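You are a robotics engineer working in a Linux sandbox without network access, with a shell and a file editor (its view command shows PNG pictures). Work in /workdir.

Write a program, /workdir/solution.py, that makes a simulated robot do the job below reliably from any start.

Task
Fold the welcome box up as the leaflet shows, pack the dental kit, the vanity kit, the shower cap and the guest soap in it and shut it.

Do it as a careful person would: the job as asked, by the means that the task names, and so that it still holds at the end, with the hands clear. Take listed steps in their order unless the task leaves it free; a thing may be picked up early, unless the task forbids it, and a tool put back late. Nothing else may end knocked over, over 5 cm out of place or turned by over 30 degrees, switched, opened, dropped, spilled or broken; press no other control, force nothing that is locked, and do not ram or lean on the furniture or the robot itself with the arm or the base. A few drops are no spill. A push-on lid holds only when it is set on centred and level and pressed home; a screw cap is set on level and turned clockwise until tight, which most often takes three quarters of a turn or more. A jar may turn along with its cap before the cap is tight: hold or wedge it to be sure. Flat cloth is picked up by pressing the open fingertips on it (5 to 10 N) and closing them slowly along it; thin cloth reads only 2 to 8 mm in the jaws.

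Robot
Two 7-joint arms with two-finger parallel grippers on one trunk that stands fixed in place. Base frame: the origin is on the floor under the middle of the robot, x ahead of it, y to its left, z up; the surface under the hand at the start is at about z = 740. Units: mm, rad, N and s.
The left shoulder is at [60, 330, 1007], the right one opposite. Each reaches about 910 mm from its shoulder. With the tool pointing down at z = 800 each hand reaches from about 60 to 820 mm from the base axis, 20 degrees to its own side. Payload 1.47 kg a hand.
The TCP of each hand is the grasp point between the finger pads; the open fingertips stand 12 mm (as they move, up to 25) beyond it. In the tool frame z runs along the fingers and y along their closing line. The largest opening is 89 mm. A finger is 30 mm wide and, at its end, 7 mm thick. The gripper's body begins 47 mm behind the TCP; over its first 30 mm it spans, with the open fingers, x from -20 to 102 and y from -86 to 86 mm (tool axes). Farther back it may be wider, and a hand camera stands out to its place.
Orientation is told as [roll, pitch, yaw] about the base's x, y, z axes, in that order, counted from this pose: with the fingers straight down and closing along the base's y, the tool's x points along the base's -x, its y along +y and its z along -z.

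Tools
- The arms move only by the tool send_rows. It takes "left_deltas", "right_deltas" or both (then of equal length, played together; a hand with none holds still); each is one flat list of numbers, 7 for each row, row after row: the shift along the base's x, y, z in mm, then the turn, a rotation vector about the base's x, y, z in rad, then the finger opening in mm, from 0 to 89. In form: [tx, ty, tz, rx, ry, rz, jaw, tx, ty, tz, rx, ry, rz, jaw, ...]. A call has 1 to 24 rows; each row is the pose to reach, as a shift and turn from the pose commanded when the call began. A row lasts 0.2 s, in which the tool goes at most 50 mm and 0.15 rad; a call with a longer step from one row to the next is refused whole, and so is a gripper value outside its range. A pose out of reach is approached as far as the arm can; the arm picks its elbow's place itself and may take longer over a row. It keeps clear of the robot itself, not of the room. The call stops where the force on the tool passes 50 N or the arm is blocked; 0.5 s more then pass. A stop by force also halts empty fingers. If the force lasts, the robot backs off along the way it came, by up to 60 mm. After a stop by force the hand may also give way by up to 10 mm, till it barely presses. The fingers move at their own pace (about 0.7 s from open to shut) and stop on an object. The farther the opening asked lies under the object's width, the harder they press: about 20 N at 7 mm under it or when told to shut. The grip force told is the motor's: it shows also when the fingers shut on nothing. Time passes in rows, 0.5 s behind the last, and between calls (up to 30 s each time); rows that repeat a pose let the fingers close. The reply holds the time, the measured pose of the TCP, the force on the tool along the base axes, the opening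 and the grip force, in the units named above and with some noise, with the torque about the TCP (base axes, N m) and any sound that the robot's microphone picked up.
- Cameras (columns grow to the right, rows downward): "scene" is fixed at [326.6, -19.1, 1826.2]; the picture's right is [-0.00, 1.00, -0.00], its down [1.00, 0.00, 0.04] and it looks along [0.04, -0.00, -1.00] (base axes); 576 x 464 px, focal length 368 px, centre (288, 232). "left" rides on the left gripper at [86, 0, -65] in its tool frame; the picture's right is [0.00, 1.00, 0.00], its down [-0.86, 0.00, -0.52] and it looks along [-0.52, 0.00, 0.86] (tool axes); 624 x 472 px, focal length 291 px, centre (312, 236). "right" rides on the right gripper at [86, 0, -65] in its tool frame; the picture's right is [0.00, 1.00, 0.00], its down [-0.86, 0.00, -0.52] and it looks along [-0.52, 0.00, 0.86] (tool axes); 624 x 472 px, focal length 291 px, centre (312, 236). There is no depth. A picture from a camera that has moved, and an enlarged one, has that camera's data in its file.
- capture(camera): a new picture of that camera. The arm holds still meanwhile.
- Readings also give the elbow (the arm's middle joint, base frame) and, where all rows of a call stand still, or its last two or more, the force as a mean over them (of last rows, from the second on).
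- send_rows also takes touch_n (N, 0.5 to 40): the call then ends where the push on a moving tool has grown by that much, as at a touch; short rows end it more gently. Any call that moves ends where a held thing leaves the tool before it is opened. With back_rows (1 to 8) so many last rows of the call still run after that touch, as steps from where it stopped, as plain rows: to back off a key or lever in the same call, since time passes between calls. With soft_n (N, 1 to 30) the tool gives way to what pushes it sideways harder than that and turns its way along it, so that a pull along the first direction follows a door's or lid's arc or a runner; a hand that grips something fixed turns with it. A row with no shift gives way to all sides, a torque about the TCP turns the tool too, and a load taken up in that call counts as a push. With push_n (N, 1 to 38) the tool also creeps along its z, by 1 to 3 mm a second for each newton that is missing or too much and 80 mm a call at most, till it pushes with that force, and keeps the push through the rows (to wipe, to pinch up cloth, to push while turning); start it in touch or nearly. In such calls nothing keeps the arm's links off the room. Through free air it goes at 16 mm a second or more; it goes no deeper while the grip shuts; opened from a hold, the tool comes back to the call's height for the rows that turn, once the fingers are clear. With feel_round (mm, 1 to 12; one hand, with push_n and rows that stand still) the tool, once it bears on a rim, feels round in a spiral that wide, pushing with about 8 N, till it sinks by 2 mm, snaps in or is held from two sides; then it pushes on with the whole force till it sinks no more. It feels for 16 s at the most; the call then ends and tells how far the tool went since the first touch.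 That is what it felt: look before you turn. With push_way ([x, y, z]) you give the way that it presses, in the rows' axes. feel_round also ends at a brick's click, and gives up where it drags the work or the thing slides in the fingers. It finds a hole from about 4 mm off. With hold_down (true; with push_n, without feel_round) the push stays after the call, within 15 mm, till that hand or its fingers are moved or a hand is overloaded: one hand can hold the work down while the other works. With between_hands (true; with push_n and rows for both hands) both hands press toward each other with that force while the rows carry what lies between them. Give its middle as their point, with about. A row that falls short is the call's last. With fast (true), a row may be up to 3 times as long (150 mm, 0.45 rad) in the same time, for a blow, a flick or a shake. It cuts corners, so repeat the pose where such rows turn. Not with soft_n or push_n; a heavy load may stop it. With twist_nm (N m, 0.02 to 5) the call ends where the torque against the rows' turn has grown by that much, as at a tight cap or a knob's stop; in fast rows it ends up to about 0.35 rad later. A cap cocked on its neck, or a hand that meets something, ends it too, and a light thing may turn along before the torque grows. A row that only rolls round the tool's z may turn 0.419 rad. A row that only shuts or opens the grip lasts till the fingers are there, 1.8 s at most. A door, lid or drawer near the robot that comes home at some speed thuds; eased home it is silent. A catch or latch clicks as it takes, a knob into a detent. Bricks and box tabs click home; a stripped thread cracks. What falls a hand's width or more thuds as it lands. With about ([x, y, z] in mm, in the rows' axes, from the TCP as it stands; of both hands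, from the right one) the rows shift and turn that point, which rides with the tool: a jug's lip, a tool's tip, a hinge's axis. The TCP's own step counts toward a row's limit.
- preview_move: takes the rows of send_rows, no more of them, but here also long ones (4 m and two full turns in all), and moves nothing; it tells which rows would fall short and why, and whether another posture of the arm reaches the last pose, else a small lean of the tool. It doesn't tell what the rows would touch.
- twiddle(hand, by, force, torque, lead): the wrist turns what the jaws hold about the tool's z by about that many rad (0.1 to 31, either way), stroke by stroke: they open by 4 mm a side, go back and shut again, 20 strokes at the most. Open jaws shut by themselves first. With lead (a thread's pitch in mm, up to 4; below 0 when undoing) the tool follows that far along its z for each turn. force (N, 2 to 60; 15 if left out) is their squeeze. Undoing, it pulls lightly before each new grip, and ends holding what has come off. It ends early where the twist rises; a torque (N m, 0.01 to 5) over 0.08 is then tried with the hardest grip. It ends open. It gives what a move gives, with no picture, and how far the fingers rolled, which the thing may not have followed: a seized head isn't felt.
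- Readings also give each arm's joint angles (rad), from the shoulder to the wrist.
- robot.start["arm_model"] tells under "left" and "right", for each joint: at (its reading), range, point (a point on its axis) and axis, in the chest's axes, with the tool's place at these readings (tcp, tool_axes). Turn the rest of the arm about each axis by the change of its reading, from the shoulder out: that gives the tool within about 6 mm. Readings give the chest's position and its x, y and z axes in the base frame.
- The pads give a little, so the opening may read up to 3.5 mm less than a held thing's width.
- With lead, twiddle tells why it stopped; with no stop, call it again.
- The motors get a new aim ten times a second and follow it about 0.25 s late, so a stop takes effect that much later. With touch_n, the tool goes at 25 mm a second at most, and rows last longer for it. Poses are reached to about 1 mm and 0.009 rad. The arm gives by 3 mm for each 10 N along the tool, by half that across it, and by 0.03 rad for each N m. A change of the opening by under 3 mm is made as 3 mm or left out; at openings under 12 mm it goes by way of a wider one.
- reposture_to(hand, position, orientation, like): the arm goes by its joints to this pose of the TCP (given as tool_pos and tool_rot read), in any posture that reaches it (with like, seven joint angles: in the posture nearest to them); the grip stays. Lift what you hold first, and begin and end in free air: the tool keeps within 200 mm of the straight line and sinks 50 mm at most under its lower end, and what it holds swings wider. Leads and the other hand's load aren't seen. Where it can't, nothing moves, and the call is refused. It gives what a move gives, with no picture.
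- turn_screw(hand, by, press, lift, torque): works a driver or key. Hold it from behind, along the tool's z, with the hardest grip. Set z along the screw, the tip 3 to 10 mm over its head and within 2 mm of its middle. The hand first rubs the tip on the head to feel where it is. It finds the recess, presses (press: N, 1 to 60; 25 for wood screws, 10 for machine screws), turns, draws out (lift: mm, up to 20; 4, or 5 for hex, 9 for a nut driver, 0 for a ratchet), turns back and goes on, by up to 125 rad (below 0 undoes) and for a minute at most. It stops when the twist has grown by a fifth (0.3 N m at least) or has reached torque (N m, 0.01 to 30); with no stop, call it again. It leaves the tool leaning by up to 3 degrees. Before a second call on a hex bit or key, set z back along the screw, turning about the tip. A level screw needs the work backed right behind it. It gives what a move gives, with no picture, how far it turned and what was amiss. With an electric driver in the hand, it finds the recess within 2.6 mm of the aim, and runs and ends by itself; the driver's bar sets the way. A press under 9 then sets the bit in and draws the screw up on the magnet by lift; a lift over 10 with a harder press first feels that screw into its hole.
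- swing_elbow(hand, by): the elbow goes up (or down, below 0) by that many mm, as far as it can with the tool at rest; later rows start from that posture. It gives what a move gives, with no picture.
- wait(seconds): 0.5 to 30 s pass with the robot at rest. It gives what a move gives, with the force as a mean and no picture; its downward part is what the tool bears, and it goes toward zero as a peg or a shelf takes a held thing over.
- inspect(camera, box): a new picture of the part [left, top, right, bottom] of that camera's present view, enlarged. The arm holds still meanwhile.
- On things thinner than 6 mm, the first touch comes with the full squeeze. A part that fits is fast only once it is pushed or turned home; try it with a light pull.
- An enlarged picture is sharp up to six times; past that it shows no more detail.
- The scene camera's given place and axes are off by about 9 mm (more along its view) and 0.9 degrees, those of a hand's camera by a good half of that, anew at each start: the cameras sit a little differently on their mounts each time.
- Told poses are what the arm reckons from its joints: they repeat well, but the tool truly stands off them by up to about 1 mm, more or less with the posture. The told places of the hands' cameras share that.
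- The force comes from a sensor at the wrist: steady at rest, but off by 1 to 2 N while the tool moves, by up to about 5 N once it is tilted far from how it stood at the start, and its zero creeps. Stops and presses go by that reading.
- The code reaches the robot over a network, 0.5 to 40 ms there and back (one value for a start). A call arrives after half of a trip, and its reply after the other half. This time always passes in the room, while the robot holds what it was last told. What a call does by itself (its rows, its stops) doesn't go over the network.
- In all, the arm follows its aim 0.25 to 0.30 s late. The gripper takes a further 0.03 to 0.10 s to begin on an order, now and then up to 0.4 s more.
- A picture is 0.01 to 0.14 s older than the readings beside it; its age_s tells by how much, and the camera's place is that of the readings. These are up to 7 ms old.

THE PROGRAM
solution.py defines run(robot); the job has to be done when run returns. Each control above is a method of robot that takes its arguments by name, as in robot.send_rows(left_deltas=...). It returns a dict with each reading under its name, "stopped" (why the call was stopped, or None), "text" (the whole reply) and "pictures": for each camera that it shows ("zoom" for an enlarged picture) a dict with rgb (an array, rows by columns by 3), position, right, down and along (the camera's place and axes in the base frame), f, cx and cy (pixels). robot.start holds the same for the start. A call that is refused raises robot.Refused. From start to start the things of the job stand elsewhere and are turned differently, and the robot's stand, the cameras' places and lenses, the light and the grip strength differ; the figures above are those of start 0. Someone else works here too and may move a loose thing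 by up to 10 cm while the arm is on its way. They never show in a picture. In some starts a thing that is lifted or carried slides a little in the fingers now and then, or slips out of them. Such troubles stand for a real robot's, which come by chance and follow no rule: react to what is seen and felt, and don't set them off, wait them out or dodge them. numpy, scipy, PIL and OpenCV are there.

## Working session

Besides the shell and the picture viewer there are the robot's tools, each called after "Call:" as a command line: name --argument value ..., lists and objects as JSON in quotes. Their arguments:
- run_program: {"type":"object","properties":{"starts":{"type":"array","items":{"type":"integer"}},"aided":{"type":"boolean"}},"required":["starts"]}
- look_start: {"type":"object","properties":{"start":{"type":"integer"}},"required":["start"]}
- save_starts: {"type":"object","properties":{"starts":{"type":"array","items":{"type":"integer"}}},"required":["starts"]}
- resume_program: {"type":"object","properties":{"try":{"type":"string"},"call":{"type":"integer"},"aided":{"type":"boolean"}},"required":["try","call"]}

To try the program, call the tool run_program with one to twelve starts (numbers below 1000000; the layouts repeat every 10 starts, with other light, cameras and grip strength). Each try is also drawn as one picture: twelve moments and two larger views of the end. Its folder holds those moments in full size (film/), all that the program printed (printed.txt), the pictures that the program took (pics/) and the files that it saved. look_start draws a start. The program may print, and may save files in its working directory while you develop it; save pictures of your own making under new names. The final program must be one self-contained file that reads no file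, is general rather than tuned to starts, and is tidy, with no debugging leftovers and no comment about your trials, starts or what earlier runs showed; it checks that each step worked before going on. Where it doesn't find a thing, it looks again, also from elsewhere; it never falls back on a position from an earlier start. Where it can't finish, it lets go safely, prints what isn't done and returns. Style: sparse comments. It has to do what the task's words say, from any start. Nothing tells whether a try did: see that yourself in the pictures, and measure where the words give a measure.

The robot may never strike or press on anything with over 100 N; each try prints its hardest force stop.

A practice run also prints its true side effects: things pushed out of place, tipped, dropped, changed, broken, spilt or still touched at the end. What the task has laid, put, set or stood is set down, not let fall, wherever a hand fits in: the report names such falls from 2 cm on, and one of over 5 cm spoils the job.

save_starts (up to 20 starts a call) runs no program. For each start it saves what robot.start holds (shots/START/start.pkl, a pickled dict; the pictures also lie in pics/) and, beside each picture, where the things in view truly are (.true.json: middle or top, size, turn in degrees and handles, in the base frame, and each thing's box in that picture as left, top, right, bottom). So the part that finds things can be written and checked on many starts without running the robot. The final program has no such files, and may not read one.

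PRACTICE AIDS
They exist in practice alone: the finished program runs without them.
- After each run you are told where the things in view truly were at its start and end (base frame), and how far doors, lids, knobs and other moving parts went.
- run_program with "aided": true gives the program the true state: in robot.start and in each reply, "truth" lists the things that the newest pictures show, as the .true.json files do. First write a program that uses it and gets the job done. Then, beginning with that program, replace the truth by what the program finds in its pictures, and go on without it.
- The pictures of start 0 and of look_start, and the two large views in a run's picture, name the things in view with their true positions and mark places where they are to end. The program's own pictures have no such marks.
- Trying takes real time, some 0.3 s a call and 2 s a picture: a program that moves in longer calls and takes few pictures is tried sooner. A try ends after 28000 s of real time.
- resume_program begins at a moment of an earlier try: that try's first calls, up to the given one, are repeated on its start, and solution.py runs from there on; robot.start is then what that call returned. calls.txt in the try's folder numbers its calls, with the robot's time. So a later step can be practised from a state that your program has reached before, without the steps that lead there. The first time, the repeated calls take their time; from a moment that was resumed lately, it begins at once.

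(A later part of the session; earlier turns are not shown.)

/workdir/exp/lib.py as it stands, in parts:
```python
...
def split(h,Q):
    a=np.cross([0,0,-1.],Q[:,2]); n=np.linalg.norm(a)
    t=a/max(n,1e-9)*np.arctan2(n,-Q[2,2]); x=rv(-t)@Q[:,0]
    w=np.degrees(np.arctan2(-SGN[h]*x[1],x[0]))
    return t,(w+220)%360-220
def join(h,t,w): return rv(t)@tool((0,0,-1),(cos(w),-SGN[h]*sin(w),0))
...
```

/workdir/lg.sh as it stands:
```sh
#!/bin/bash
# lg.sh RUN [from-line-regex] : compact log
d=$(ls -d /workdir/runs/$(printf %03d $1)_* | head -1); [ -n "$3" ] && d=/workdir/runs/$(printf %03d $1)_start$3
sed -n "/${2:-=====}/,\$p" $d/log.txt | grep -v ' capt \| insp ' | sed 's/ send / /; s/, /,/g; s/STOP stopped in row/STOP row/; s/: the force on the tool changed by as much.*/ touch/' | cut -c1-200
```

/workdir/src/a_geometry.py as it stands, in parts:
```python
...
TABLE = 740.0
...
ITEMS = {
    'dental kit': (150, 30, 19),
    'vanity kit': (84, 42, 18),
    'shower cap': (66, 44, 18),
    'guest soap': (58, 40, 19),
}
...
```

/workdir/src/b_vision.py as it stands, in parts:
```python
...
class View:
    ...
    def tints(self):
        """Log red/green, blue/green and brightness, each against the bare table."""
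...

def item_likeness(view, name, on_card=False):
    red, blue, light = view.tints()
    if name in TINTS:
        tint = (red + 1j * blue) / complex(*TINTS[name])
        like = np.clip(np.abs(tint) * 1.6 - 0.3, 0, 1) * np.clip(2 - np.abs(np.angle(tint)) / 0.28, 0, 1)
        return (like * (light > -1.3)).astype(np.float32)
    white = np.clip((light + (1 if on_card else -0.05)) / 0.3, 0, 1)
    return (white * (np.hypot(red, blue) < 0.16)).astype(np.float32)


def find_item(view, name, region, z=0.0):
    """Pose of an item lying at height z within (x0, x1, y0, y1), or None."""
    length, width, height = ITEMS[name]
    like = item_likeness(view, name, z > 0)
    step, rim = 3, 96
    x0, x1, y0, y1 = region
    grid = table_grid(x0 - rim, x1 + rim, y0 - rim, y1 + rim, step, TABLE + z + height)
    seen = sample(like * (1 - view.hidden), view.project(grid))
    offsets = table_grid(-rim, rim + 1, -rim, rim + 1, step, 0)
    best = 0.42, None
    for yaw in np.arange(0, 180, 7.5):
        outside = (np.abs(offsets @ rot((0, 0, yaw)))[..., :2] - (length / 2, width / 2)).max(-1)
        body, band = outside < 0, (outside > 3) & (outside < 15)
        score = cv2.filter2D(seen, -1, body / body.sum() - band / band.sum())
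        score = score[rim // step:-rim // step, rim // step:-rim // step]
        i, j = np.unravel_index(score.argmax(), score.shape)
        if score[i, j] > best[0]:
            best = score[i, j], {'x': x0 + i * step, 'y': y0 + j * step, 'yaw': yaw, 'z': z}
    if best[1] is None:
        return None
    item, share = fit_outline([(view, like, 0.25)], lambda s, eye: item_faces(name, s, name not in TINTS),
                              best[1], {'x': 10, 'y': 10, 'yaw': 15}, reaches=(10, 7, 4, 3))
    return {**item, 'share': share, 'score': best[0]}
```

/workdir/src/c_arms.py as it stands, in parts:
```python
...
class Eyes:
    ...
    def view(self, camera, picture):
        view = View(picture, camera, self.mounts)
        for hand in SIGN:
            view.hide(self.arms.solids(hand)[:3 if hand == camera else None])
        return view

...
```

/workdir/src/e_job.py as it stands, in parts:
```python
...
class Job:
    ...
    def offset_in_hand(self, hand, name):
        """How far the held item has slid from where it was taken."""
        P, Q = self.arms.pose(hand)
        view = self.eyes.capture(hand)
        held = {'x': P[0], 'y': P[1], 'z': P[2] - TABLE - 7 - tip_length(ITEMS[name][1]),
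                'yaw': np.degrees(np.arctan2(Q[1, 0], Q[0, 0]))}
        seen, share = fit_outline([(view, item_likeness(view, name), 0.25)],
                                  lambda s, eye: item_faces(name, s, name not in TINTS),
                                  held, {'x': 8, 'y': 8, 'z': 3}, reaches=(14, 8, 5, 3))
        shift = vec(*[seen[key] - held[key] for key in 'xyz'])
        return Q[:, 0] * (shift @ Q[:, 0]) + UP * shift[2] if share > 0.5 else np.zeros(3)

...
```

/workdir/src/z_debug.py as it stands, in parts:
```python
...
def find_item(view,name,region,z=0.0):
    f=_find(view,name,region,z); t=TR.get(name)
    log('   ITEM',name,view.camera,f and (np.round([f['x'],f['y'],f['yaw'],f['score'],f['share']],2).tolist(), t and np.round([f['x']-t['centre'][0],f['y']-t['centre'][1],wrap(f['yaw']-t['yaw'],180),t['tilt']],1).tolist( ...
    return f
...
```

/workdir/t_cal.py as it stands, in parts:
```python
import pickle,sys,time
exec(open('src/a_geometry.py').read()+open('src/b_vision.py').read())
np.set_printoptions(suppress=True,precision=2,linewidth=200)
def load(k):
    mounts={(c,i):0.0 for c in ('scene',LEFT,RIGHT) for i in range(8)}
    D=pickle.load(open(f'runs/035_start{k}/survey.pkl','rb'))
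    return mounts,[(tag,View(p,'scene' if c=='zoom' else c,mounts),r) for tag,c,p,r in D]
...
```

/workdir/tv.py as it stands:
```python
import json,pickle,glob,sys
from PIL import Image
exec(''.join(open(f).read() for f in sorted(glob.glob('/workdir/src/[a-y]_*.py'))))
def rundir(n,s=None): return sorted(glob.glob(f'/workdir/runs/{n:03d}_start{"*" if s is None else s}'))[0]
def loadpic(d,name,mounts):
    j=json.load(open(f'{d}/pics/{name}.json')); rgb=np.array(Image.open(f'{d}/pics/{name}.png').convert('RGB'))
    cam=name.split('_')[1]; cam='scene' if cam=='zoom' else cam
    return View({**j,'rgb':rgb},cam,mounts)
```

Call:
run_program --starts '[4,6,7,8,9]' --aided true

```text
start 4: the program ran to its end; ended at 573 s after 369 calls; force stops 0; side effects: none; picture: runs/050_start4/film.png
truly, at the start (base frame, mm): welcome box middle [511.0, -1.0, 741.0], turned -123.0 degrees; dental kit middle [603.0, -432.0, 749.0], turned 5.0 degrees; welcome box inside top [512.0, -2.0, 742.0], turned -123.0 degrees; vanity kit middle [442.0, -257.0, 749.0], turned -66.0 degrees; shower cap middle [447.0, 244.0, 749.0], turned -160.0 degrees; guest soap middle [655.0, 248.0, 749.0], turned -12.0 degrees; welcome box right back ear middle [524.0, -155.0, 741.0], turned to 0.0 degrees (shut 90.0, open 0.0); welcome box right side middle [444.0, -103.0, 741.0], turned to 0.0 degrees (shut 90.0, open 0.0); welcome box right lid wing middle [609.0, -200.0, 741.0], turned to 0.0 degrees (shut 90.0, open 0.0); welcome box left front ear middle [498.0, 153.0, 741.0], turned to -0.0 degrees (shut 90.0, open 0.0); welcome box inner wall middle [384.0, 82.0, 741.0], turned to -0.0 degrees (shut 90.0, open 0.0); welcome box wall top middle [408.0, 67.0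, 741.0], turned to -0.0 degrees (shut 90.0, open 0.0); welcome box front wall middle [431.0, 51.0, 741.0], turned to -0.0 degrees (shut 90.0, open 0.0); welcome box right front ear middle [364.0, -50.0, 741.0], turned to -0.0 degrees (shut 90.0, open 0.0); welcome box back wall middle [591.0, -54.0, 741.0], turned to -0.0 degrees (shut 90.0, open 0.0); welcome box left side middle [578.0, 101.0, 741.0], turned to 0.0 degrees (shut 90.0, open 0.0)
truly, at the end (base frame, mm): welcome box middle [422.0, -10.0, 741.0], turned -89.0 degrees; welcome box right side middle [423.0, -107.0, 767.0], turned to 89.5 degrees (shut 90.0, open 0.0); welcome box right lid wing middle [426.0, -100.0, 771.0], turned to 98.9 degrees (shut 90.0, open 0.0); welcome box left side middle [420.0, 86.0, 767.0], turned to 89.5 degrees (shut 90.0, open 0.0); welcome box left lid wing middle [423.0, 78.0, 771.0], turned to 102.9 degrees (shut 90.0, open 0.0); welcome box right back ear middle [490.0, -78.0, 767.0], turned to 89.6 degrees (shut 90.0, open 0.0); welcome box lid middle [427.0, -10.0, 791.0], turned to 94.2 degrees (shut 90.0, open 0.0); welcome box wall top middle [354.0, -11.0, 793.0], turned to 88.8 degrees (shut 90.0, open 0.0); welcome box back wall middle [492.0, -9.0, 767.0], turned to 87.8 degrees (shut 90.0, open 0.0); welcome box lid flap middle [361.0, -11.0, 766.0], turned to 85.7 degrees (shut 90.0, open 0.0); welcome box inner wall middle [357.0, -11.0, 768.0], turned to 90.4 degrees (shut 90.0, open 0.0); welcome box front wall middle [352.0, -11.0, 767.0], turned to 89.5 degrees (shut 90.0, open 0.0)
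truly, parts that move: welcome box right back ear turns from 90 (shut) to 0 (open) degrees: 0 at the start, -10 to 161 on the way, 89.6 at the end; welcome box right side turns from 90 (shut) to 0 (open) degrees: 0 at the start, 0 to 142.6 on the way, 89.5 at the end; welcome box right lid wing turns from 90 (shut) to 0 (open) degrees: 0 at the start, -6 to 172 on the way, 98.9 at the end; welcome box left front ear turns from 90 (shut) to 0 (open) degrees: -0 at the start, -14 to 159.1 on the way, 89.6 at the end; welcome box inner wall turns from 90 (shut) to 0 (open) degrees: -0 at the start, -0 to 106.7 on the way, 90.4 at the end; welcome box wall top turns from 90 (shut) to 0 (open) degrees: -0 at the start, -0 to 99.6 on the way, 88.8 at the end; welcome box front wall turns from 90 (shut) to 0 (open) degrees: -0 at the start, -0 to 90.6 on the way, 89.5 at the end; welcome box right front ear turns from 90 (shut) to 0 (open) degrees: -0 at the start, -10 to 160.3 on the way, 89.6 at the end
edge 276.0 end {'fro': 90, 'top': 89, 'inn': 90, 'bac': 88, 'lid': 94, 'fla': 86, 'RS': 90, 'RW': 99, 'RFE': 90, 'RBE': 90, 'LS': 90, 'LW': 103, 'LFE': 90, 'LBE': 90}

start 6: the program ran to its end; ended at 524 s after 311 calls; force stops 0; side effects: none; picture: runs/050_start6/film.png
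truly, at the start (base frame, mm): welcome box middle [551.0, -107.0, 741.0], turned -103.0 degrees; dental kit middle [571.0, -400.0, 749.0], turned -74.0 degrees; welcome box inside top [552.0, -108.0, 742.0], turned -103.0 degrees; vanity kit middle [697.0, -367.0, 749.0], turned 63.0 degrees; shower cap middle [611.0, 118.0, 749.0], turned -25.0 degrees; guest soap middle [524.0, 218.0, 749.0], turned 151.0 degrees; welcome box left front ear middle [484.0, 33.0, 741.0], turned to -0.0 degrees (shut 90.0, open 0.0); welcome box left side middle [579.0, 12.0, 741.0], turned to 0.0 degrees (shut 90.0, open 0.0); welcome box inner wall middle [403.0, -74.0, 741.0], turned to -0.0 degrees (shut 90.0, open 0.0); welcome box wall top middle [430.0, -80.0, 741.0], turned to -0.0 degrees (shut 90.0, open 0.0); welcome box front wall middle [458.0, -86.0, 741.0], turned to -0.0 degrees (shut 90.0, open 0.0); welcome box right front ear middle [430.0, -205.0, 741.0], turned to -0.0 degrees (shut 90.0, open 0.0); welcome box left back ear middle [671.0, -10.0, 741.0], turned to 0.0 degrees (shut 90.0, open 0.0); welcome box right side middle [524.0, -226.0, 741.0], turned to 0.0 degrees (shut 90.0, open 0.0); welcome box back wall middle [645.0, -129.0, 741.0], turned to -0.0 degrees (shut 90.0, open 0.0); welcome box right back ear middle [617.0, -247.0, 741.0], turned to 0.0 degrees (shut 90.0, open 0.0)
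truly, at the end (base frame, mm): welcome box middle [486.0, -6.0, 741.0], turned -88.0 degrees; welcome box inside top [488.0, -6.0, 742.0], turned -88.0 degrees; welcome box right side middle [490.0, -102.0, 767.0], turned to 89.5 degrees (shut 90.0, open 0.0); welcome box right lid wing middle [493.0, -95.0, 771.0], turned to 98.7 degrees (shut 90.0, open 0.0); welcome box left side middle [483.0, 90.0, 767.0], turned to 89.5 degrees (shut 90.0, open 0.0); welcome box left lid wing middle [486.0, 82.0, 771.0], turned to 102.9 degrees (shut 90.0, open 0.0); welcome box lid middle [492.0, -6.0, 791.0], turned to 94.1 degrees (shut 90.0, open 0.0); welcome box wall top middle [419.0, -9.0, 793.0], turned to 87.8 degrees (shut 90.0, open 0.0); welcome box back wall middle [557.0, -3.0, 767.0], turned to 87.8 degrees (shut 90.0, open 0.0); welcome box lid flap middle [425.0, -8.0, 766.0], turned to 85.8 degrees (shut 90.0, open 0.0); welcome box inner wall middle [422.0, -8.0, 768.0], turned to 91.4 degrees (shut 90.0, open 0.0); welcome box front wall middle [417.0, -9.0, 767.0], turned to 89.5 degrees (shut 90.0, open 0.0)
truly, parts that move: welcome box left front ear turns from 90 (shut) to 0 (open) degrees: -0 at the start, -7.4 to 158.9 on the way, 89.6 at the end; welcome box left side turns from 90 (shut) to 0 (open) degrees: 0 at the start, 0 to 141.3 on the way, 89.5 at the end; welcome box inner wall turns from 90 (shut) to 0 (open) degrees: -0 at the start, -0 to 106.6 on the way, 91.4 at the end; welcome box wall top turns from 90 (shut) to 0 (open) degrees: -0 at the start, -0 to 96.9 on the way, 87.8 at the end; welcome box front wall turns from 90 (shut) to 0 (open) degrees: -0 at the start, -0 to 90.6 on the way, 89.5 at the end; welcome box right front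 ear turns from 90 (shut) to 0 (open) degrees: -0 at the start, -4.3 to 160.2 on the way, 89.6 at the end; welcome box left back ear turns from 90 (shut) to 0 (open) degrees: 0 at the start, -7.4 to 159 on the way, 89.6 at the end; welcome box right side turns from 90 (shut) to 0 (open) degrees: 0 at the start, 0 to 139.7 on the way, 89.5 at the end
edge 376.0 end {'fro': 90, 'top': 88, 'inn': 91, 'bac': 88, 'lid': 94, 'fla': 86, 'RS': 90, 'RW': 99, 'RBE': 90, 'LS': 90, 'LW': 103, 'LFE': 90, 'LBE': 90}

start 7: the program ran to its end; ended at 486 s after 297 calls; force stops 0; side effects: none; picture: runs/050_start7/film.png
truly, at the start (base frame, mm): welcome box middle [519.0, -65.0, 741.0], turned -74.0 degrees; dental kit middle [482.0, -303.0, 749.0], turned -175.0 degrees; welcome box inside top [520.0, -65.0, 742.0], turned -74.0 degrees; vanity kit middle [671.0, -302.0, 749.0], turned 21.0 degrees; shower cap middle [512.0, 167.0, 749.0], turned 72.0 degrees; guest soap middle [423.0, 315.0, 749.0], turned 120.0 degrees; welcome box left back ear middle [577.0, 78.0, 741.0], turned to 0.0 degrees (shut 90.0, open 0.0); welcome box left side middle [485.0, 52.0, 741.0], turned to 0.0 degrees (shut 90.0, open 0.0); welcome box left lid wing middle [672.0, 96.0, 741.0], turned to 0.0 degrees (shut 90.0, open 0.0); welcome box right front ear middle [460.0, -209.0, 741.0], turned to -0.0 degrees (shut 90.0, open 0.0); welcome box left front ear middle [393.0, 25.0, 741.0], turned to -0.0 degrees (shut 90.0, open 0.0); welcome box inner wall middle [373.0, -107.0, 741.0], turned to -0.0 degrees (shut 90.0, open 0.0); welcome box back wall middle [611.0, -38.0, 741.0], turned to -0.0 degrees (shut 90.0, open 0.0); welcome box wall top middle [400.0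, -99.0, 741.0], turned to -0.0 degrees (shut 90.0, open 0.0); welcome box front wall middle [427.0, -91.0, 741.0], turned to -0.0 degrees (shut 90.0, open 0.0); welcome box right side middle [553.0, -182.0, 741.0], turned to 0.0 degrees (shut 90.0, open 0.0)
truly, at the end (base frame, mm): welcome box middle [464.0, -8.0, 741.0], turned -85.0 degrees; welcome box right side middle [472.0, -104.0, 767.0], turned to 89.5 degrees (shut 90.0, open 0.0); welcome box right lid wing middle [475.0, -97.0, 771.0], turned to 98.6 degrees (shut 90.0, open 0.0); welcome box left side middle [456.0, 88.0, 767.0], turned to 89.5 degrees (shut 90.0, open 0.0); welcome box left lid wing middle [459.0, 80.0, 771.0], turned to 102.9 degrees (shut 90.0, open 0.0); welcome box left back ear middle [526.0, 66.0, 767.0], turned to 89.6 degrees (shut 90.0, open 0.0); welcome box lid middle [470.0, -7.0, 791.0], turned to 94.3 degrees (shut 90.0, open 0.0); welcome box wall top middle [397.0, -13.0, 793.0], turned to 89.9 degrees (shut 90.0, open 0.0); welcome box back wall middle [535.0, -2.0, 767.0], turned to 87.8 degrees (shut 90.0, open 0.0); welcome box lid flap middle [403.0, -13.0, 766.0], turned to 85.6 degrees (shut 90.0, open 0.0); welcome box inner wall middle [400.0, -13.0, 767.0], turned to 89.3 degrees (shut 90.0, open 0.0); welcome box front wall middle [395.0, -14.0, 767.0], turned to 89.5 degrees (shut 90.0, open 0.0)
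truly, parts that move: welcome box left back ear turns from 90 (shut) to 0 (open) degrees: 0 at the start, -5.5 to 161.2 on the way, 89.6 at the end; welcome box left side turns from 90 (shut) to 0 (open) degrees: 0 at the start, 0 to 140.3 on the way, 89.5 at the end; welcome box left lid wing turns from 90 (shut) to 0 (open) degrees: 0 at the start, 0 to 172 on the way, 102.9 at the end; welcome box right front ear turns from 90 (shut) to 0 (open) degrees: -0 at the start, -6.7 to 158.8 on the way, 89.6 at the end; welcome box left front ear turns from 90 (shut) to 0 (open) degrees: -0 at the start, -5.6 to 162.5 on the way, 89.6 at the end; welcome box inner wall turns from 90 (shut) to 0 (open) degrees: -0 at the start, -0 to 97.7 on the way, 89.3 at the end; welcome box back wall turns from 90 (shut) to 0 (open) degrees: -0 at the start, -2.8 to 90.5 on the way, 87.8 at the end; welcome box wall top turns from 90 (shut) to 0 (open) degrees: -0 at the start, -0 to 99.8 on the way, 89.9 at the end
edge 326.0 end {'fro': 90, 'top': 90, 'inn': 89, 'bac': 88, 'lid': 94, 'fla': 86, 'RS': 90, 'RW': 99, 'RFE': 90, 'RBE': 90, 'LS': 90, 'LW': 103, 'LFE': 90, 'LBE': 90}

start 8: the program ran to its end; ended at 194 s after 106 calls; force stops 0; side effects: none; picture: runs/050_start8/film.png
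truly, at the start (base frame, mm): welcome box middle [559.0, 17.0, 741.0], turned -61.0 degrees; dental kit middle [500.0, -188.0, 751.0], turned -123.0 degrees; welcome box inside top [560.0, 17.0, 742.0], turned -61.0 degrees; vanity kit middle [747.0, -275.0, 749.0], turned -32.0 degrees; shower cap middle [613.0, 306.0, 749.0], turned 28.0 degrees; guest soap middle [539.0, 389.0, 749.0], turned -73.0 degrees; welcome box right front ear middle [534.0, -137.0, 741.0], turned to -0.0 degrees (shut 90.0, open 0.0); welcome box inner wall middle [426.0, -58.0, 741.0], turned to 0.0 degrees (shut 90.0, open 0.0); welcome box wall top middle [451.0, -44.0, 741.0], turned to 0.0 degrees (shut 90.0, open 0.0); welcome box front wall middle [476.0, -30.0, 741.0], turned to -0.0 degrees (shut 90.0, open 0.0); welcome box right side middle [619.0, -90.0, 741.0], turned to -0.0 degrees (shut 90.0, open 0.0); welcome box left side middle [499.0, 123.0, 741.0], turned to -0.0 degrees (shut 90.0, open 0.0); welcome box left front ear middle [415.0, 76.0, 741.0], turned to -0.0 degrees (shut 90.0, open 0.0); welcome box left back ear middle [583.0, 169.0, 741.0], turned to 0.0 degrees (shut 90.0, open 0.0); welcome box right back ear middle [701.0, -43.0, 741.0], turned to 0.0 degrees (shut 90.0, open 0.0); welcome box back wall middle [643.0, 63.0, 741.0], turned to -0.0 degrees (shut 90.0, open 0.0)
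truly, at the end (base frame, mm): welcome box middle [559.0, 17.0, 741.0], turned -61.0 degrees; dental kit middle [500.0, -188.0, 751.0], turned -123.0 degrees; welcome box inside top [560.0, 17.0, 742.0], turned -61.0 degrees; vanity kit middle [747.0, -275.0, 749.0], turned -32.0 degrees; shower cap middle [613.0, 306.0, 749.0], turned 28.0 degrees; guest soap middle [539.0, 389.0, 749.0], turned -73.0 degrees; welcome box left back ear middle [583.0, 169.0, 741.0], turned to 0.0 degrees (shut 90.0, open 0.0); welcome box left lid wing middle [671.0, 208.0, 741.0], turned to 0.0 degrees (shut 90.0, open 0.0); welcome box right front ear middle [534.0, -137.0, 741.0], turned to -0.0 degrees (shut 90.0, open 0.0); welcome box left side middle [499.0, 123.0, 741.0], turned to -0.0 degrees (shut 90.0, open 0.0); welcome box right side middle [619.0, -90.0, 741.0], turned to -0.0 degrees (shut 90.0, open 0.0); welcome box back wall middle [643.0, 63.0, 741.0], turned to -0.0 degrees (shut 90.0, open 0.0); welcome box lid middle [723.0, 108.0, 741.0], turned to -0.0 degrees (shut 90.0, open 0.0); welcome box left front ear middle [415.0, 76.0, 741.0], turned to -0.0 degrees (shut 90.0, open 0.0); welcome box wall top middle [451.0, -44.0, 741.0], turned to 0.0 degrees (shut 90.0, open 0.0); welcome box inner wall middle [426.0, -58.0, 741.0], turned to 0.0 degrees (shut 90.0, open 0.0)
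truly, parts that move: welcome box right front ear turns from 90 (shut) to 0 (open) degrees: -0 at the start, -0 to -0 on the way, -0 at the end; welcome box inner wall turns from 90 (shut) to 0 (open) degrees: 0 at the start, 0 to 0 on the way, 0 at the end; welcome box wall top turns from 90 (shut) to 0 (open) degrees: 0 at the start, 0 to 0 on the way, 0 at the end; welcome box front wall turns from 90 (shut) to 0 (open) degrees: -0 at the start, -0 to -0 on the way, -0 at the end; welcome box right side turns from 90 (shut) to 0 (open) degrees: -0 at the start, -0 to -0 on the way, -0 at the end; welcome box left side turns from 90 (shut) to 0 (open) degrees: -0 at the start, -0 to -0 on the way, -0 at the end; welcome box left front ear turns from 90 (shut) to 0 (open) degrees: -0 at the start, -0 to -0 on the way, -0 at the end; welcome box left back ear turns from 90 (shut) to 0 (open) degrees: 0 at the start, 0 to 0 on the way, 0 at the end
Trying to make room: the dental kit could not be picked up.
Trying to make room: the dental kit could not be picked up.
Not done: make room
edge 376.0 end {'fro': 0, 'top': 0, 'inn': 0, 'bac': 0, 'lid': 0, 'fla': 0, 'RS': 0, 'RW': 0, 'RFE': 0, 'RBE': 0, 'LS': 0, 'LW': 0, 'LFE': 0, 'LBE': 0}

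start 9: the program ran to its end; ended at 490 s after 290 calls; force stops 0; side effects: none; picture: runs/050_start9/film.png
truly, at the start (base frame, mm): welcome box middle [545.0, 40.0, 741.0], turned -109.0 degrees; dental kit middle [619.0, -251.0, 749.0], turned 21.0 degrees; welcome box inside top [546.0, 40.0, 742.0], turned -109.0 degrees; vanity kit middle [433.0, -168.0, 749.0], turned -75.0 degrees; shower cap middle [459.0, 390.0, 749.0], turned -52.0 degrees; guest soap middle [541.0, 344.0, 749.0], turned -100.0 degrees; welcome box right side middle [506.0, -76.0, 741.0], turned to 0.0 degrees (shut 90.0, open 0.0); welcome box right front ear middle [414.0, -45.0, 741.0], turned to -0.0 degrees (shut 90.0, open 0.0); welcome box right back ear middle [596.0, -106.0, 741.0], turned to 0.0 degrees (shut 90.0, open 0.0); welcome box left front ear middle [492.0, 186.0, 741.0], turned to -0.0 degrees (shut 90.0, open 0.0); welcome box front wall middle [454.0, 71.0, 741.0], turned to -0.0 degrees (shut 90.0, open 0.0); welcome box inner wall middle [401.0, 89.0, 741.0], turned to -0.0 degrees (shut 90.0, open 0.0); welcome box wall top middle [427.0, 80.0, 741.0], turned to -0.0 degrees (shut 90.0, open 0.0); welcome box back wall middle [635.0, 9.0, 741.0], turned to -0.0 degrees (shut 90.0, open 0.0); welcome box right lid wing middle [690.0, -128.0, 741.0], turned to 0.0 degrees (shut 90.0, open 0.0); welcome box left side middle [584.0, 156.0, 741.0], turned to 0.0 degrees (shut 90.0, open 0.0)
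truly, at the end (base frame, mm): welcome box middle [491.0, -12.0, 741.0], turned -87.0 degrees; welcome box right side middle [496.0, -108.0, 767.0], turned to 89.5 degrees (shut 90.0, open 0.0); welcome box right lid wing middle [499.0, -101.0, 771.0], turned to 99.4 degrees (shut 90.0, open 0.0); welcome box left side middle [485.0, 84.0, 767.0], turned to 89.5 degrees (shut 90.0, open 0.0); welcome box left lid wing middle [488.0, 76.0, 771.0], turned to 103.0 degrees (shut 90.0, open 0.0); welcome box left back ear middle [554.0, 60.0, 767.0], turned to 89.5 degrees (shut 90.0, open 0.0); welcome box lid middle [496.0, -12.0, 791.0], turned to 94.0 degrees (shut 90.0, open 0.0); welcome box wall top middle [423.0, -16.0, 793.0], turned to 89.5 degrees (shut 90.0, open 0.0); welcome box back wall middle [561.0, -8.0, 767.0], turned to 87.8 degrees (shut 90.0, open 0.0); welcome box lid flap middle [430.0, -16.0, 767.0], turned to 85.9 degrees (shut 90.0, open 0.0); welcome box inner wall middle [426.0, -16.0, 767.0], turned to 89.7 degrees (shut 90.0, open 0.0); welcome box front wall middle [421.0, -16.0, 767.0], turned to 89.5 degrees (shut 90.0, open 0.0)
truly, parts that move: welcome box right side turns from 90 (shut) to 0 (open) degrees: 0 at the start, 0 to 141.6 on the way, 89.5 at the end; welcome box right front ear turns from 90 (shut) to 0 (open) degrees: -0 at the start, -7.9 to 159.8 on the way, 89.6 at the end; welcome box right back ear turns from 90 (shut) to 0 (open) degrees: 0 at the start, -7.9 to 160.4 on the way, 89.5 at the end; welcome box left front ear turns from 90 (shut) to 0 (open) degrees: -0 at the start, -8.3 to 160.1 on the way, 89.6 at the end; welcome box front wall turns from 90 (shut) to 0 (open) degrees: -0 at the start, -0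 to 90.6 on the way, 89.5 at the end; welcome box inner wall turns from 90 (shut) to 0 (open) degrees: -0 at the start, -0 to 106.1 on the way, 89.7 at the end; welcome box wall top turns from 90 (shut) to 0 (open) degrees: -0 at the start, -0.1 to 102.3 on the way, 89.5 at the end; welcome box back wall turns from 90 (shut) to 0 (open) degrees: -0 at the start, -2.8 to 90.4 on the way, 87.8 at the end
edge 376.0 end {'fro': 90, 'top': 90, 'inn': 90, 'bac': 88, 'lid': 94, 'fla': 86, 'RS': 90, 'RW': 99, 'RFE': 90, 'RBE': 90, 'LS': 90, 'LW': 103, 'LFE': 90, 'LBE': 90}
```

```bash
cd /workdir; ./lg.sh 50 '===== 1' 8 | head -24; for s in 4 6 7 9; do grep END runs/050_start$s/log.txt | cut -c150-; done; ls runs/050_start8/pics/*.png | xargs -n1 basename | tr '\n' ' '
```

```text
===== 1 make room call 25
26 49.7 carry/pick |r [499,-189,832] F=[0.1,0.0,-0.1] w=88.8 
   ITEM dental kit right None
28 54.8 locate/stand_back |r [560,-254,962] F=[0.6,0.4,-1.3] w=88.8 |l [560,254,961] F=[0.5,-0.2,0.1] w=88.8 
   ITEM dental kit scene ([500.41,-189.02,56.92,0.83,0.94],[0.4,-1.0,-0.1,1.0])
30 55.7 locate/stand_back |r [560,-255,962] F=[0.5,0.2,-1.1] w=88.8 
31 56.5 locate/stand_back |l [560,253,961] F=[0.3,0.0,0.2] w=88.8 
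32 61.2 carry/pick |r [500,-189,832] F=[-0.1,-0.1,-0.3] w=88.8 
   ITEM dental kit right None
34 66.5 locate/stand_back |r [560,-254,962] F=[0.7,0.2,-1.0] w=88.8 |l [560,253,961] F=[0.3,-0.1,-0.1] w=88.8 
   ITEM dental kit scene ([500.37,-189.06,56.86,0.84,0.93],[0.4,-1.1,-0.1,1.0])
36 67.5 locate/stand_back |r [560,-254,962] F=[0.6,0.2,-1.1] w=88.8 
37 68.2 locate/stand_back |l [560,254,961] F=[0.4,-0.2,-0.3] w=88.8 
38 73.0 carry/pick |r [500,-189,832] F=[0.1,0.2,0.3] w=88.8 
   ITEM dental kit right None
40 78.4 locate/stand_back |r [560,-254,962] F=[0.3,0.1,-1.2] w=88.8 |l [560,253,961] F=[0.4,-0.1,-0.1] w=88.8 
   ITEM dental kit scene ([500.42,-189.05,56.94,0.84,0.93],[0.4,-1.1,-0.1,1.0])
42 79.4 locate/stand_back |r [560,-254,962] F=[0.2,0.2,-1.1] w=88.8 
43 80.1 locate/stand_back |l [560,253,961] F=[0.6,-0.1,-0.2] w=88.8 
44 85.0 carry/pick |r [500,-189,832] F=[-0.2,-0.5,-0.3] w=88.8 
   ITEM dental kit right None
46 90.3 locate/stand_back |r [559,-254,962] F=[0.6,0.1,-0.8] w=88.8 |l [560,254,961] F=[0.4,-0.4,-0.2] w=88.8 
   ITEM dental kit scene ([500.38,-188.98,56.82,0.84,0.96],[0.4,-1.0,-0.2,1.0])
48 91.3 locate/stand_back |r [560,-254,962] F=[0.6,0.2,-0.7] w=88.8 
': 90} {'dental kit': ([1.0, 40.0, 11.0], 0), 'vanity kit': ([31.0, -14.0, 11.0], 0), 'shower cap': ([30.0, -15.0, 29.0], 0), 'guest soap': ([-46.0, -14.0, 11.0], 0)}
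ntal kit': ([-0.0, 41.0, 11.0], 0), 'vanity kit': ([33.0, -13.0, 11.0], 0), 'shower cap': ([30.0, -13.0, 29.0], 0), 'guest soap': ([-46.0, -14.0, 11.0], 0)}
': 90} {'dental kit': ([0.0, 40.0, 11.0], 0), 'vanity kit': ([32.0, -12.0, 11.0], 0), 'shower cap': ([31.0, -14.0, 29.0], 0), 'guest soap': ([-45.0, -13.0, 11.0], 0)}
': 90} {'dental kit': ([0.0, 39.0, 11.0], 0), 'vanity kit': ([31.0, -15.0, 11.0], 0), 'shower cap': ([30.0, -14.0, 29.0], 0), 'guest soap': ([-47.0, -15.0, 11.0], 0)}
000_left.png 000_right.png 000_scene.png 002_scene.png 003_zoom.png 005_right.png 009_right.png 011_right.png 014_right.png 019_left.png 023_left.png 025_left.png 028_left.png 033_right.png 036_scene.png 041_right.png 044_scene.png 049_right.png 052_scene.png 057_right.png 060_scene.png 065_right.png 067_scene.png 072_right.png 080_scene.png 085_right.png 087_scene.png 091_right.png 094_scene.png 098_right.png 101_scene.png 105_right.png 108_scene.png 112_right.png 115_scene.png 119_right.png 126_scene.png 127_right.png 128_left.png 
```

```bash
cd /workdir && python3 - <<'E'
from tv import *
d=rundir(50,8); m=pickle.load(open(d+'/snaps.pkl','rb'))[1]['mounts']
v=loadpic(d,'033_right',m); r,b,l=v.tints()
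like=item_likeness(v,'dental kit')
print(np.round([r[200,312],b[200,312],l[200,312]],2),v.rgb[200,312])
a=v.rgb[...,::-1].astype(np.uint8)
cv2.imwrite('tmp/m.png',np.hstack([a,cv2.cvtColor((like*255).astype(np.uint8),cv2.COLOR_GRAY2BGR)]))
E
```

```text
[-0.02 -0.03 -0.22] [131. 123. 104.]
```

View /workdir/tmp/m.png

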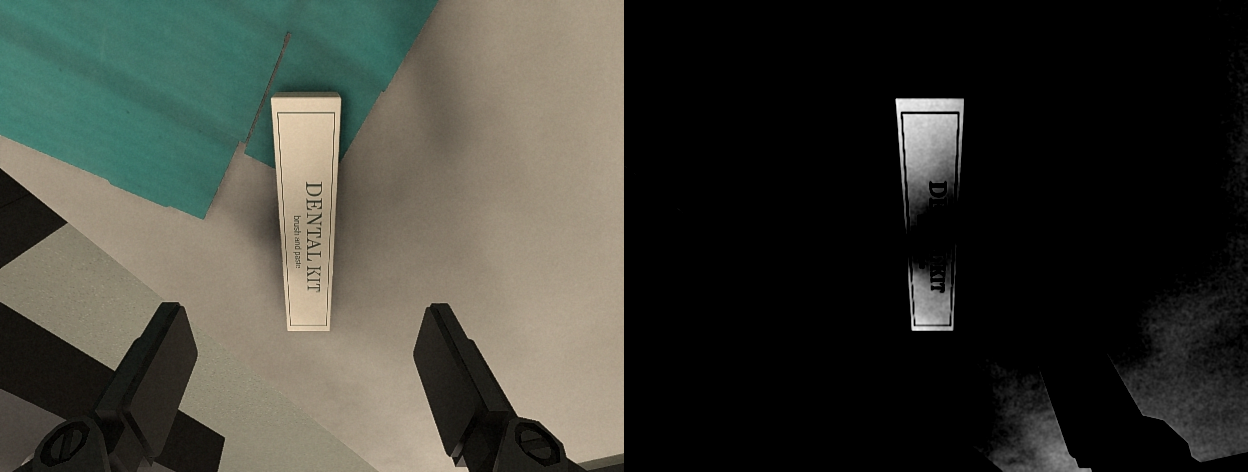

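```bash
cd /workdir && python3 - <<'E'
p='src/b_vision.py'; s=open(p).read()
def rep(a,b):
    global s
    assert s.count(a)==1,(s.count(a),a)
    s=s.replace(a,b)
rep("def item_likeness(view, name, on_card=False):","def item_likeness(view, name, z):")
rep("""    white = np.clip((light + (1 if on_card else -0.05)) / 0.3, 0, 1)
""","""    size = 2 * int(25 * view.f / max(view.told.origin[2] - TABLE - z - ITEMS[name][2], 60)) + 1
    around = cv2.morphologyEx(cv2.medianBlur(light, 5), cv2.MORPH_OPEN, np.ones((size, size), np.uint8))
    white = np.clip((light - around - 0.05) / 0.25, 0, 1)
""")
rep("item_likeness(view, name, z > 0)","item_likeness(view, name, z)")
open(p,'w').write(s)
p='src/e_job.py'; s=open(p).read()
rep("item_likeness(view, name), 0.25","item_likeness(view, name, held['z']), 0.25")
open(p,'w').write(s)
E
cat t_item.py | head -40; ls shots | head -40 | tr '\n' ' '; ls shots/10 shots/10/pics; cat runs/050_start8/pics/033_right.json | head -c 600
```

```text
exec(open('t_cal.py').read().split("if __name__")[0]+open('src/c_arms.py').read())
def toolf(r,h): return Frame(vec(*r[h+'_tool_pos']),Rotation.from_euler('xyz',r[h+'_tool_rot']).as_matrix()@np.diag([-1.,1,-1]))
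ims=[]
for k in range(20,30):
    mounts,D=load(k)
    for t,v,r in D:
        for h in SIGN:
            S=arm_solids(toolf(r,h),r[h+'_gripper_width'],vec(*r[h+'_elbow'])); v.hide(S[:3] if h==v.camera else S)
    s,s3,q=calib(mounts,D); t0=time.time()
    e=find_edge([v for t,v,r in D if t in('edge',)],s3); e2=find_edge([v for t,v,r in D if t in('edge','blank10','side','park')],s3)
    print(k,np.array(q),np.array(e),np.array(e2),round(time.time()-t0,1))
    T={x['name']:x for d in D for x in d[2]['truth']}
    for n in ITEMS:
        o='   '+n[:4]
        for t,v,r in D:
            if t=='park' or t=='side' and T[n]['centre'][1]*SIGN[v.camera]<0:
                f=find_item(v,n,(e[0],e[0]+480,-580,580))
                o+=f' | {t} '+(str(vec(f['x']-T[n]['centre'][0],f['y']-T[n]['centre'][1],wrap(f['yaw']-T[n]['yaw'],180)).round(1))+f" {f['score']:.2f} {f['share']:.2f}" if f else 'none')
        print(o)
    if k in(22,25):
        for t,v,r in D[:6]: ims.append(cv2.resize((v.rgb*(1-0.6*v.hidden[...,None]*vec(0,1,1))+v.hidden[...,None]*vec(40,0,0)).clip(0,255).astype(np.uint8)[...,::-1],(300,230)))
cv2.imwrite('tmp/m.png',np.vstack([np.hstack(ims[i:i+6]) for i in (0,6)]))
0 1 10 11 12 13 14 15 16 17 18 19 2 3 4 5 6 7 8 9 shots/10:
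pics
start.pkl

shots/10/pics:
000_left.json
000_left.png
000_left.true.json
000_right.json
000_right.png
000_right.true.json
000_scene.json
000_scene.png
000_scene.true.json
{"position": [546.8, -116.7, 895.6], "right": [0.8331, -0.5531, -0.0039], "down": [-0.4706, -0.7125, 0.5204], "along": [-0.2906, -0.4318, -0.8539], "f": 290.7, "cx": 312.0, "cy": 236.0, "age_s": 0.014}
```

```bash
cd /workdir && cat > t_dent.py <<'E'
from tv import *
import time
from multiprocessing import Pool
new=item_likeness
def old(view,name,z):
    red,blue,light=view.tints(); white=np.clip((light+(1 if z>0 else -0.05))/0.3,0,1)
    return (white*(np.hypot(red,blue)<0.16)).astype(np.float32)
def one(d):
    global item_likeness
    S=pickle.load(open(d+'/snaps.pkl','rb')); out=[]
    if 1 not in S: return out
    m=S[1]['mounts']; edge=S[1]['job'][2]
    fs=sorted(glob.glob(d+'/pics/*.json'))
    for f in fs:
        n=f.split('/')[-1][:-5]; j=json.load(open(f)); z=j['position'][2]
        if n.endswith('scene') and n[:3]=='002': zz=0; reg=(edge,edge+490,-580,580)
        elif n.endswith(('left','right')) and abs(z-896)<4 and j['along'][2]<-0.84: zz=0; reg=around({'x':j['position'][0],'y':j['position'][1]},200)
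        elif n.endswith(('left','right')) and abs(z-938)<5 and j['along'][2]<-0.84 and abs(j['position'][1])<150 and int(n[:3])>200: zz=2; reg=around({'x':j['position'][0],'y':j['position'][1]},200)
        else: continue
        v=loadpic(d,n,m); r=[]
        for fn in (old,new):
            item_likeness=fn; t=time.time(); r.append(find_item(v,'dental kit',reg,zz)); t=time.time()-t
        if r[0] or r[1]: out.append(f"{d[-10:]} {n:10s} z={zz} "+' | '.join(str(np.round([x[k] for k in('x','y','yaw','score','share')],2).tolist()) if x else 'None' for x in r)+f' {t:.1f}s')
    return out
ds=sorted(glob.glob('runs/04[68]_*')+glob.glob('runs/050_*'))
for o in Pool(4).map(one,ds):
    for l in o[:5]: print(l)
E
python3 t_dent.py 2>&1 | cut -c1-130; nproc
```

```text
046_start0 002_scene  z=0 [541.09, -299.74, 64.06, 0.92, 0.51] | [541.09, -299.74, 64.06, 0.92, 0.51] 0.3s
046_start0 030_right  z=0 [539.68, -298.38, 63.98, 0.75, 1.0] | [539.68, -298.38, 63.98, 0.75, 1.0] 0.1s
046_start0 045_left   z=0 [549.42, 159.76, 4.36, 0.48, 0.32] | [549.42, 159.76, 4.36, 0.48, 0.32] 0.2s
046_start2 002_scene  z=0 [589.64, -315.36, 125.64, 0.96, 0.86] | [589.64, -315.36, 125.64, 0.96, 0.86] 0.3s
046_start2 030_left   z=0 [510.71, 231.69, 30.9, 0.51, 0.35] | [510.71, 231.69, 30.9, 0.51, 0.35] 0.2s
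046_start2 045_right  z=0 [360.87, -148.64, 88.46, 0.48, 0.38] | [360.87, -148.64, 88.46, 0.48, 0.38] 0.2s
046_start3 002_scene  z=0 [467.86, -350.18, 89.79, 0.99, 0.64] | [467.86, -350.18, 89.79, 0.99, 0.64] 0.1s
046_start3 044_left   z=0 [628.32, 139.99, 2.18, 0.5, 0.29] | [628.32, 139.99, 2.18, 0.5, 0.29] 0.2s
046_start3 248_right  z=0 [466.64, -351.46, 89.65, 0.86, 1.0] | [466.64, -351.46, 89.65, 0.86, 1.0] 0.2s
046_start3 260_right  z=2 [515.4, -9.61, 89.03, 0.99, 1.0] | [515.4, -9.61, 89.03, 0.99, 1.0] 0.2s
046_start3 275_right  z=2 [517.33, -10.29, 89.35, 0.98, 0.5] | [517.33, -10.29, 89.35, 0.98, 0.5] 0.1s
046_start5 002_scene  z=0 [479.48, -176.34, 20.2, 0.93, 1.0] | [479.48, -176.34, 20.2, 0.93, 1.0] 0.3s
046_start5 030_right  z=0 [608.92, -116.59, 125.88, 0.45, 0.14] | [608.92, -116.59, 125.88, 0.45, 0.14] 0.1s
046_start5 045_right  z=0 [480.35, -175.76, 20.23, 0.72, 1.0] | [480.35, -175.76, 20.23, 0.72, 1.0] 0.2s
048_start0 002_scene  z=0 [541.21, -299.49, 64.06, 0.92, 0.53] | [541.21, -299.49, 64.06, 0.92, 0.53] 0.4s
048_start0 033_left   z=0 [263.59, 321.53, 89.87, 0.48, 0.36] | [263.59, 321.53, 89.87, 0.48, 0.36] 0.2s
048_start0 048_left   z=0 [523.31, 182.0, 43.95, 0.42, 0.24] | [523.31, 182.0, 43.95, 0.42, 0.24] 0.2s
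048_start2 002_scene  z=0 [589.24, -315.51, 125.57, 0.95, 0.86] | [589.24, -315.51, 125.57, 0.95, 0.86] 0.3s
048_start2 033_left   z=0 [510.28, 231.59, 30.63, 0.53, 0.4] | [510.28, 231.59, 30.63, 0.53, 0.4] 0.2s
048_start2 048_right  z=0 [360.35, -148.67, 88.03, 0.47, 0.39] | [360.35, -148.67, 88.03, 0.47, 0.39] 0.2s
048_start2 262_right  z=0 [589.99, -317.49, 125.49, 0.78, 1.0] | [589.99, -317.49, 125.49, 0.78, 1.0] 0.2s
048_start2 274_right  z=2 [506.27, -8.48, 93.08, 0.89, 1.0] | [506.27, -8.48, 93.08, 0.89, 1.0] 0.1s
048_start5 002_scene  z=0 [479.5, -176.3, 20.16, 0.93, 1.0] | [479.5, -176.3, 20.16, 0.93, 1.0] 0.1s
048_start5 048_right  z=0 [481.44, -175.86, 20.08, 0.56, 0.97] | [481.44, -175.86, 20.08, 0.56, 0.97] 0.2s
048_start5 302_right  z=0 [461.13, -345.57, 19.97, 0.54, 0.83] | [461.13, -345.57, 19.97, 0.54, 0.83] 0.1s
048_start5 314_right  z=2 [509.72, -10.52, 93.37, 0.89, 1.0] | [509.72, -10.52, 93.37, 0.89, 1.0] 0.1s
048_start5 329_right  z=2 [509.2, -10.27, 91.66, 0.9, 0.48] | [509.2, -10.27, 91.66, 0.9, 0.48] 0.2s
050_start4 002_scene  z=0 [603.94, -430.95, 5.49, 0.95, 0.79] | [603.94, -430.95, 5.49, 0.95, 0.79] 0.3s
050_start4 033_right  z=0 [494.39, -205.47, 147.92, 0.53, 0.28] | [494.39, -205.47, 147.92, 0.53, 0.28] 0.2s
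050_start4 313_right  z=0 [605.15, -430.98, 5.3, 0.82, 1.0] | [605.15, -430.98, 5.3, 0.82, 1.0] 0.2s
050_start4 325_right  z=2 [463.84, -9.79, 89.83, 0.95, 1.0] | [463.84, -9.79, 89.83, 0.95, 1.0] 0.2s
050_start4 340_right  z=2 [464.18, -13.36, 88.62, 0.97, 0.42] | [464.18, -13.36, 88.62, 0.97, 0.42] 0.1s
050_start6 002_scene  z=0 [570.26, -400.01, 105.96, 0.97, 1.0] | [570.26, -400.01, 105.96, 0.97, 1.0] 0.3s
050_start6 048_left   z=0 [617.08, 209.85, 95.39, 0.52, 0.07] | [617.08, 209.85, 95.39, 0.52, 0.07] 0.1s
050_start6 257_right  z=0 [570.36, -400.82, 105.91, 0.82, 1.0] | [570.36, -400.82, 105.91, 0.82, 1.0] 0.1s
050_start6 268_right  z=2 [529.87, -6.86, 90.76, 0.95, 1.0] | [529.87, -6.86, 90.76, 0.95, 1.0] 0.2s
050_start6 288_left   z=0 [644.56, 332.96, 97.76, 0.5, 0.08] | [644.56, 332.96, 97.76, 0.5, 0.08] 0.2s
050_start7 002_scene  z=0 [480.96, -301.9, 4.59, 0.92, 1.0] | [480.96, -301.9, 4.59, 0.92, 1.0] 0.2s
050_start7 033_left   z=0 [477.09, 112.97, 16.28, 0.56, 0.5] | [477.09, 112.97, 16.28, 0.56, 0.5] 0.2s
050_start7 243_right  z=0 [481.44, -301.76, 4.64, 0.64, 1.0] | [481.44, -301.76, 4.64, 0.64, 1.0] 0.2s
050_start7 254_right  z=2 [506.15, -4.49, 91.72, 0.91, 1.0] | [506.15, -4.49, 91.72, 0.91, 1.0] 0.1s
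050_start7 271_right  z=2 [504.37, -8.43, 89.66, 0.95, 0.4] | [504.37, -8.43, 89.66, 0.95, 0.4] 0.1s
050_start8 002_scene  z=0 [499.68, -189.19, 57.14, 0.93, 0.85] | [499.68, -189.19, 57.14, 0.93, 0.85] 0.2s
050_start8 033_right  z=0 [500.45, -187.52, 56.74, 0.76, 1.0] | [500.45, -187.52, 56.74, 0.76, 1.0] 0.2s
050_start8 041_right  z=0 [499.96, -188.4, 56.79, 0.75, 1.0] | [499.96, -188.4, 56.79, 0.75, 1.0] 0.1s
050_start8 049_right  z=0 [499.89, -188.34, 56.71, 0.76, 0.93] | [499.89, -188.34, 56.71, 0.76, 0.93] 0.1s
050_start8 057_right  z=0 [500.19, -188.31, 56.64, 0.75, 0.97] | [500.19, -188.31, 56.64, 0.75, 0.97] 0.1s
050_start9 002_scene  z=0 [618.17, -250.27, 20.81, 0.92, 1.0] | [618.17, -250.27, 20.81, 0.92, 1.0] 0.2s
050_start9 033_right  z=0 [456.19, -122.52, 161.03, 0.68, 0.49] | [456.19, -122.52, 161.03, 0.68, 0.49] 0.1s
050_start9 235_right  z=0 [619.29, -250.22, 20.49, 0.47, 0.8] | [619.29, -250.22, 20.49, 0.47, 0.8] 0.1s
050_start9 247_right  z=2 [532.45, -11.35, 91.6, 0.92, 1.0] | [532.45, -11.35, 91.6, 0.92, 1.0] 0.1s
050_start9 250_right  z=0 [527.78, -223.61, 97.66, 0.5, 0.22] | [527.78, -223.61, 97.66, 0.5, 0.22] 0.1s
2
```

```bash
cd /workdir && python3 - <<'E'
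from tv import *
ims=[]
for r,s,n in ((50,9,'235_right'),(48,5,'302_right'),(48,5,'048_right'),(50,9,'033_right')):
    d=rundir(r,s); m=pickle.load(open(d+'/snaps.pkl','rb'))[1]['mounts']
    v=loadpic(d,n,m); like=item_likeness(v,'dental kit',0)
    a=v.rgb[...,::-1].astype(np.uint8)
    ims.append(cv2.resize(np.vstack([a,cv2.cvtColor((like*255).astype(np.uint8),cv2.COLOR_GRAY2BGR)]),None,fx=0.55,fy=0.55,interpolation=cv2.INTER_AREA))
cv2.imwrite('tmp/m.png',np.hstack(ims))
E
```

```text
(no output)
```

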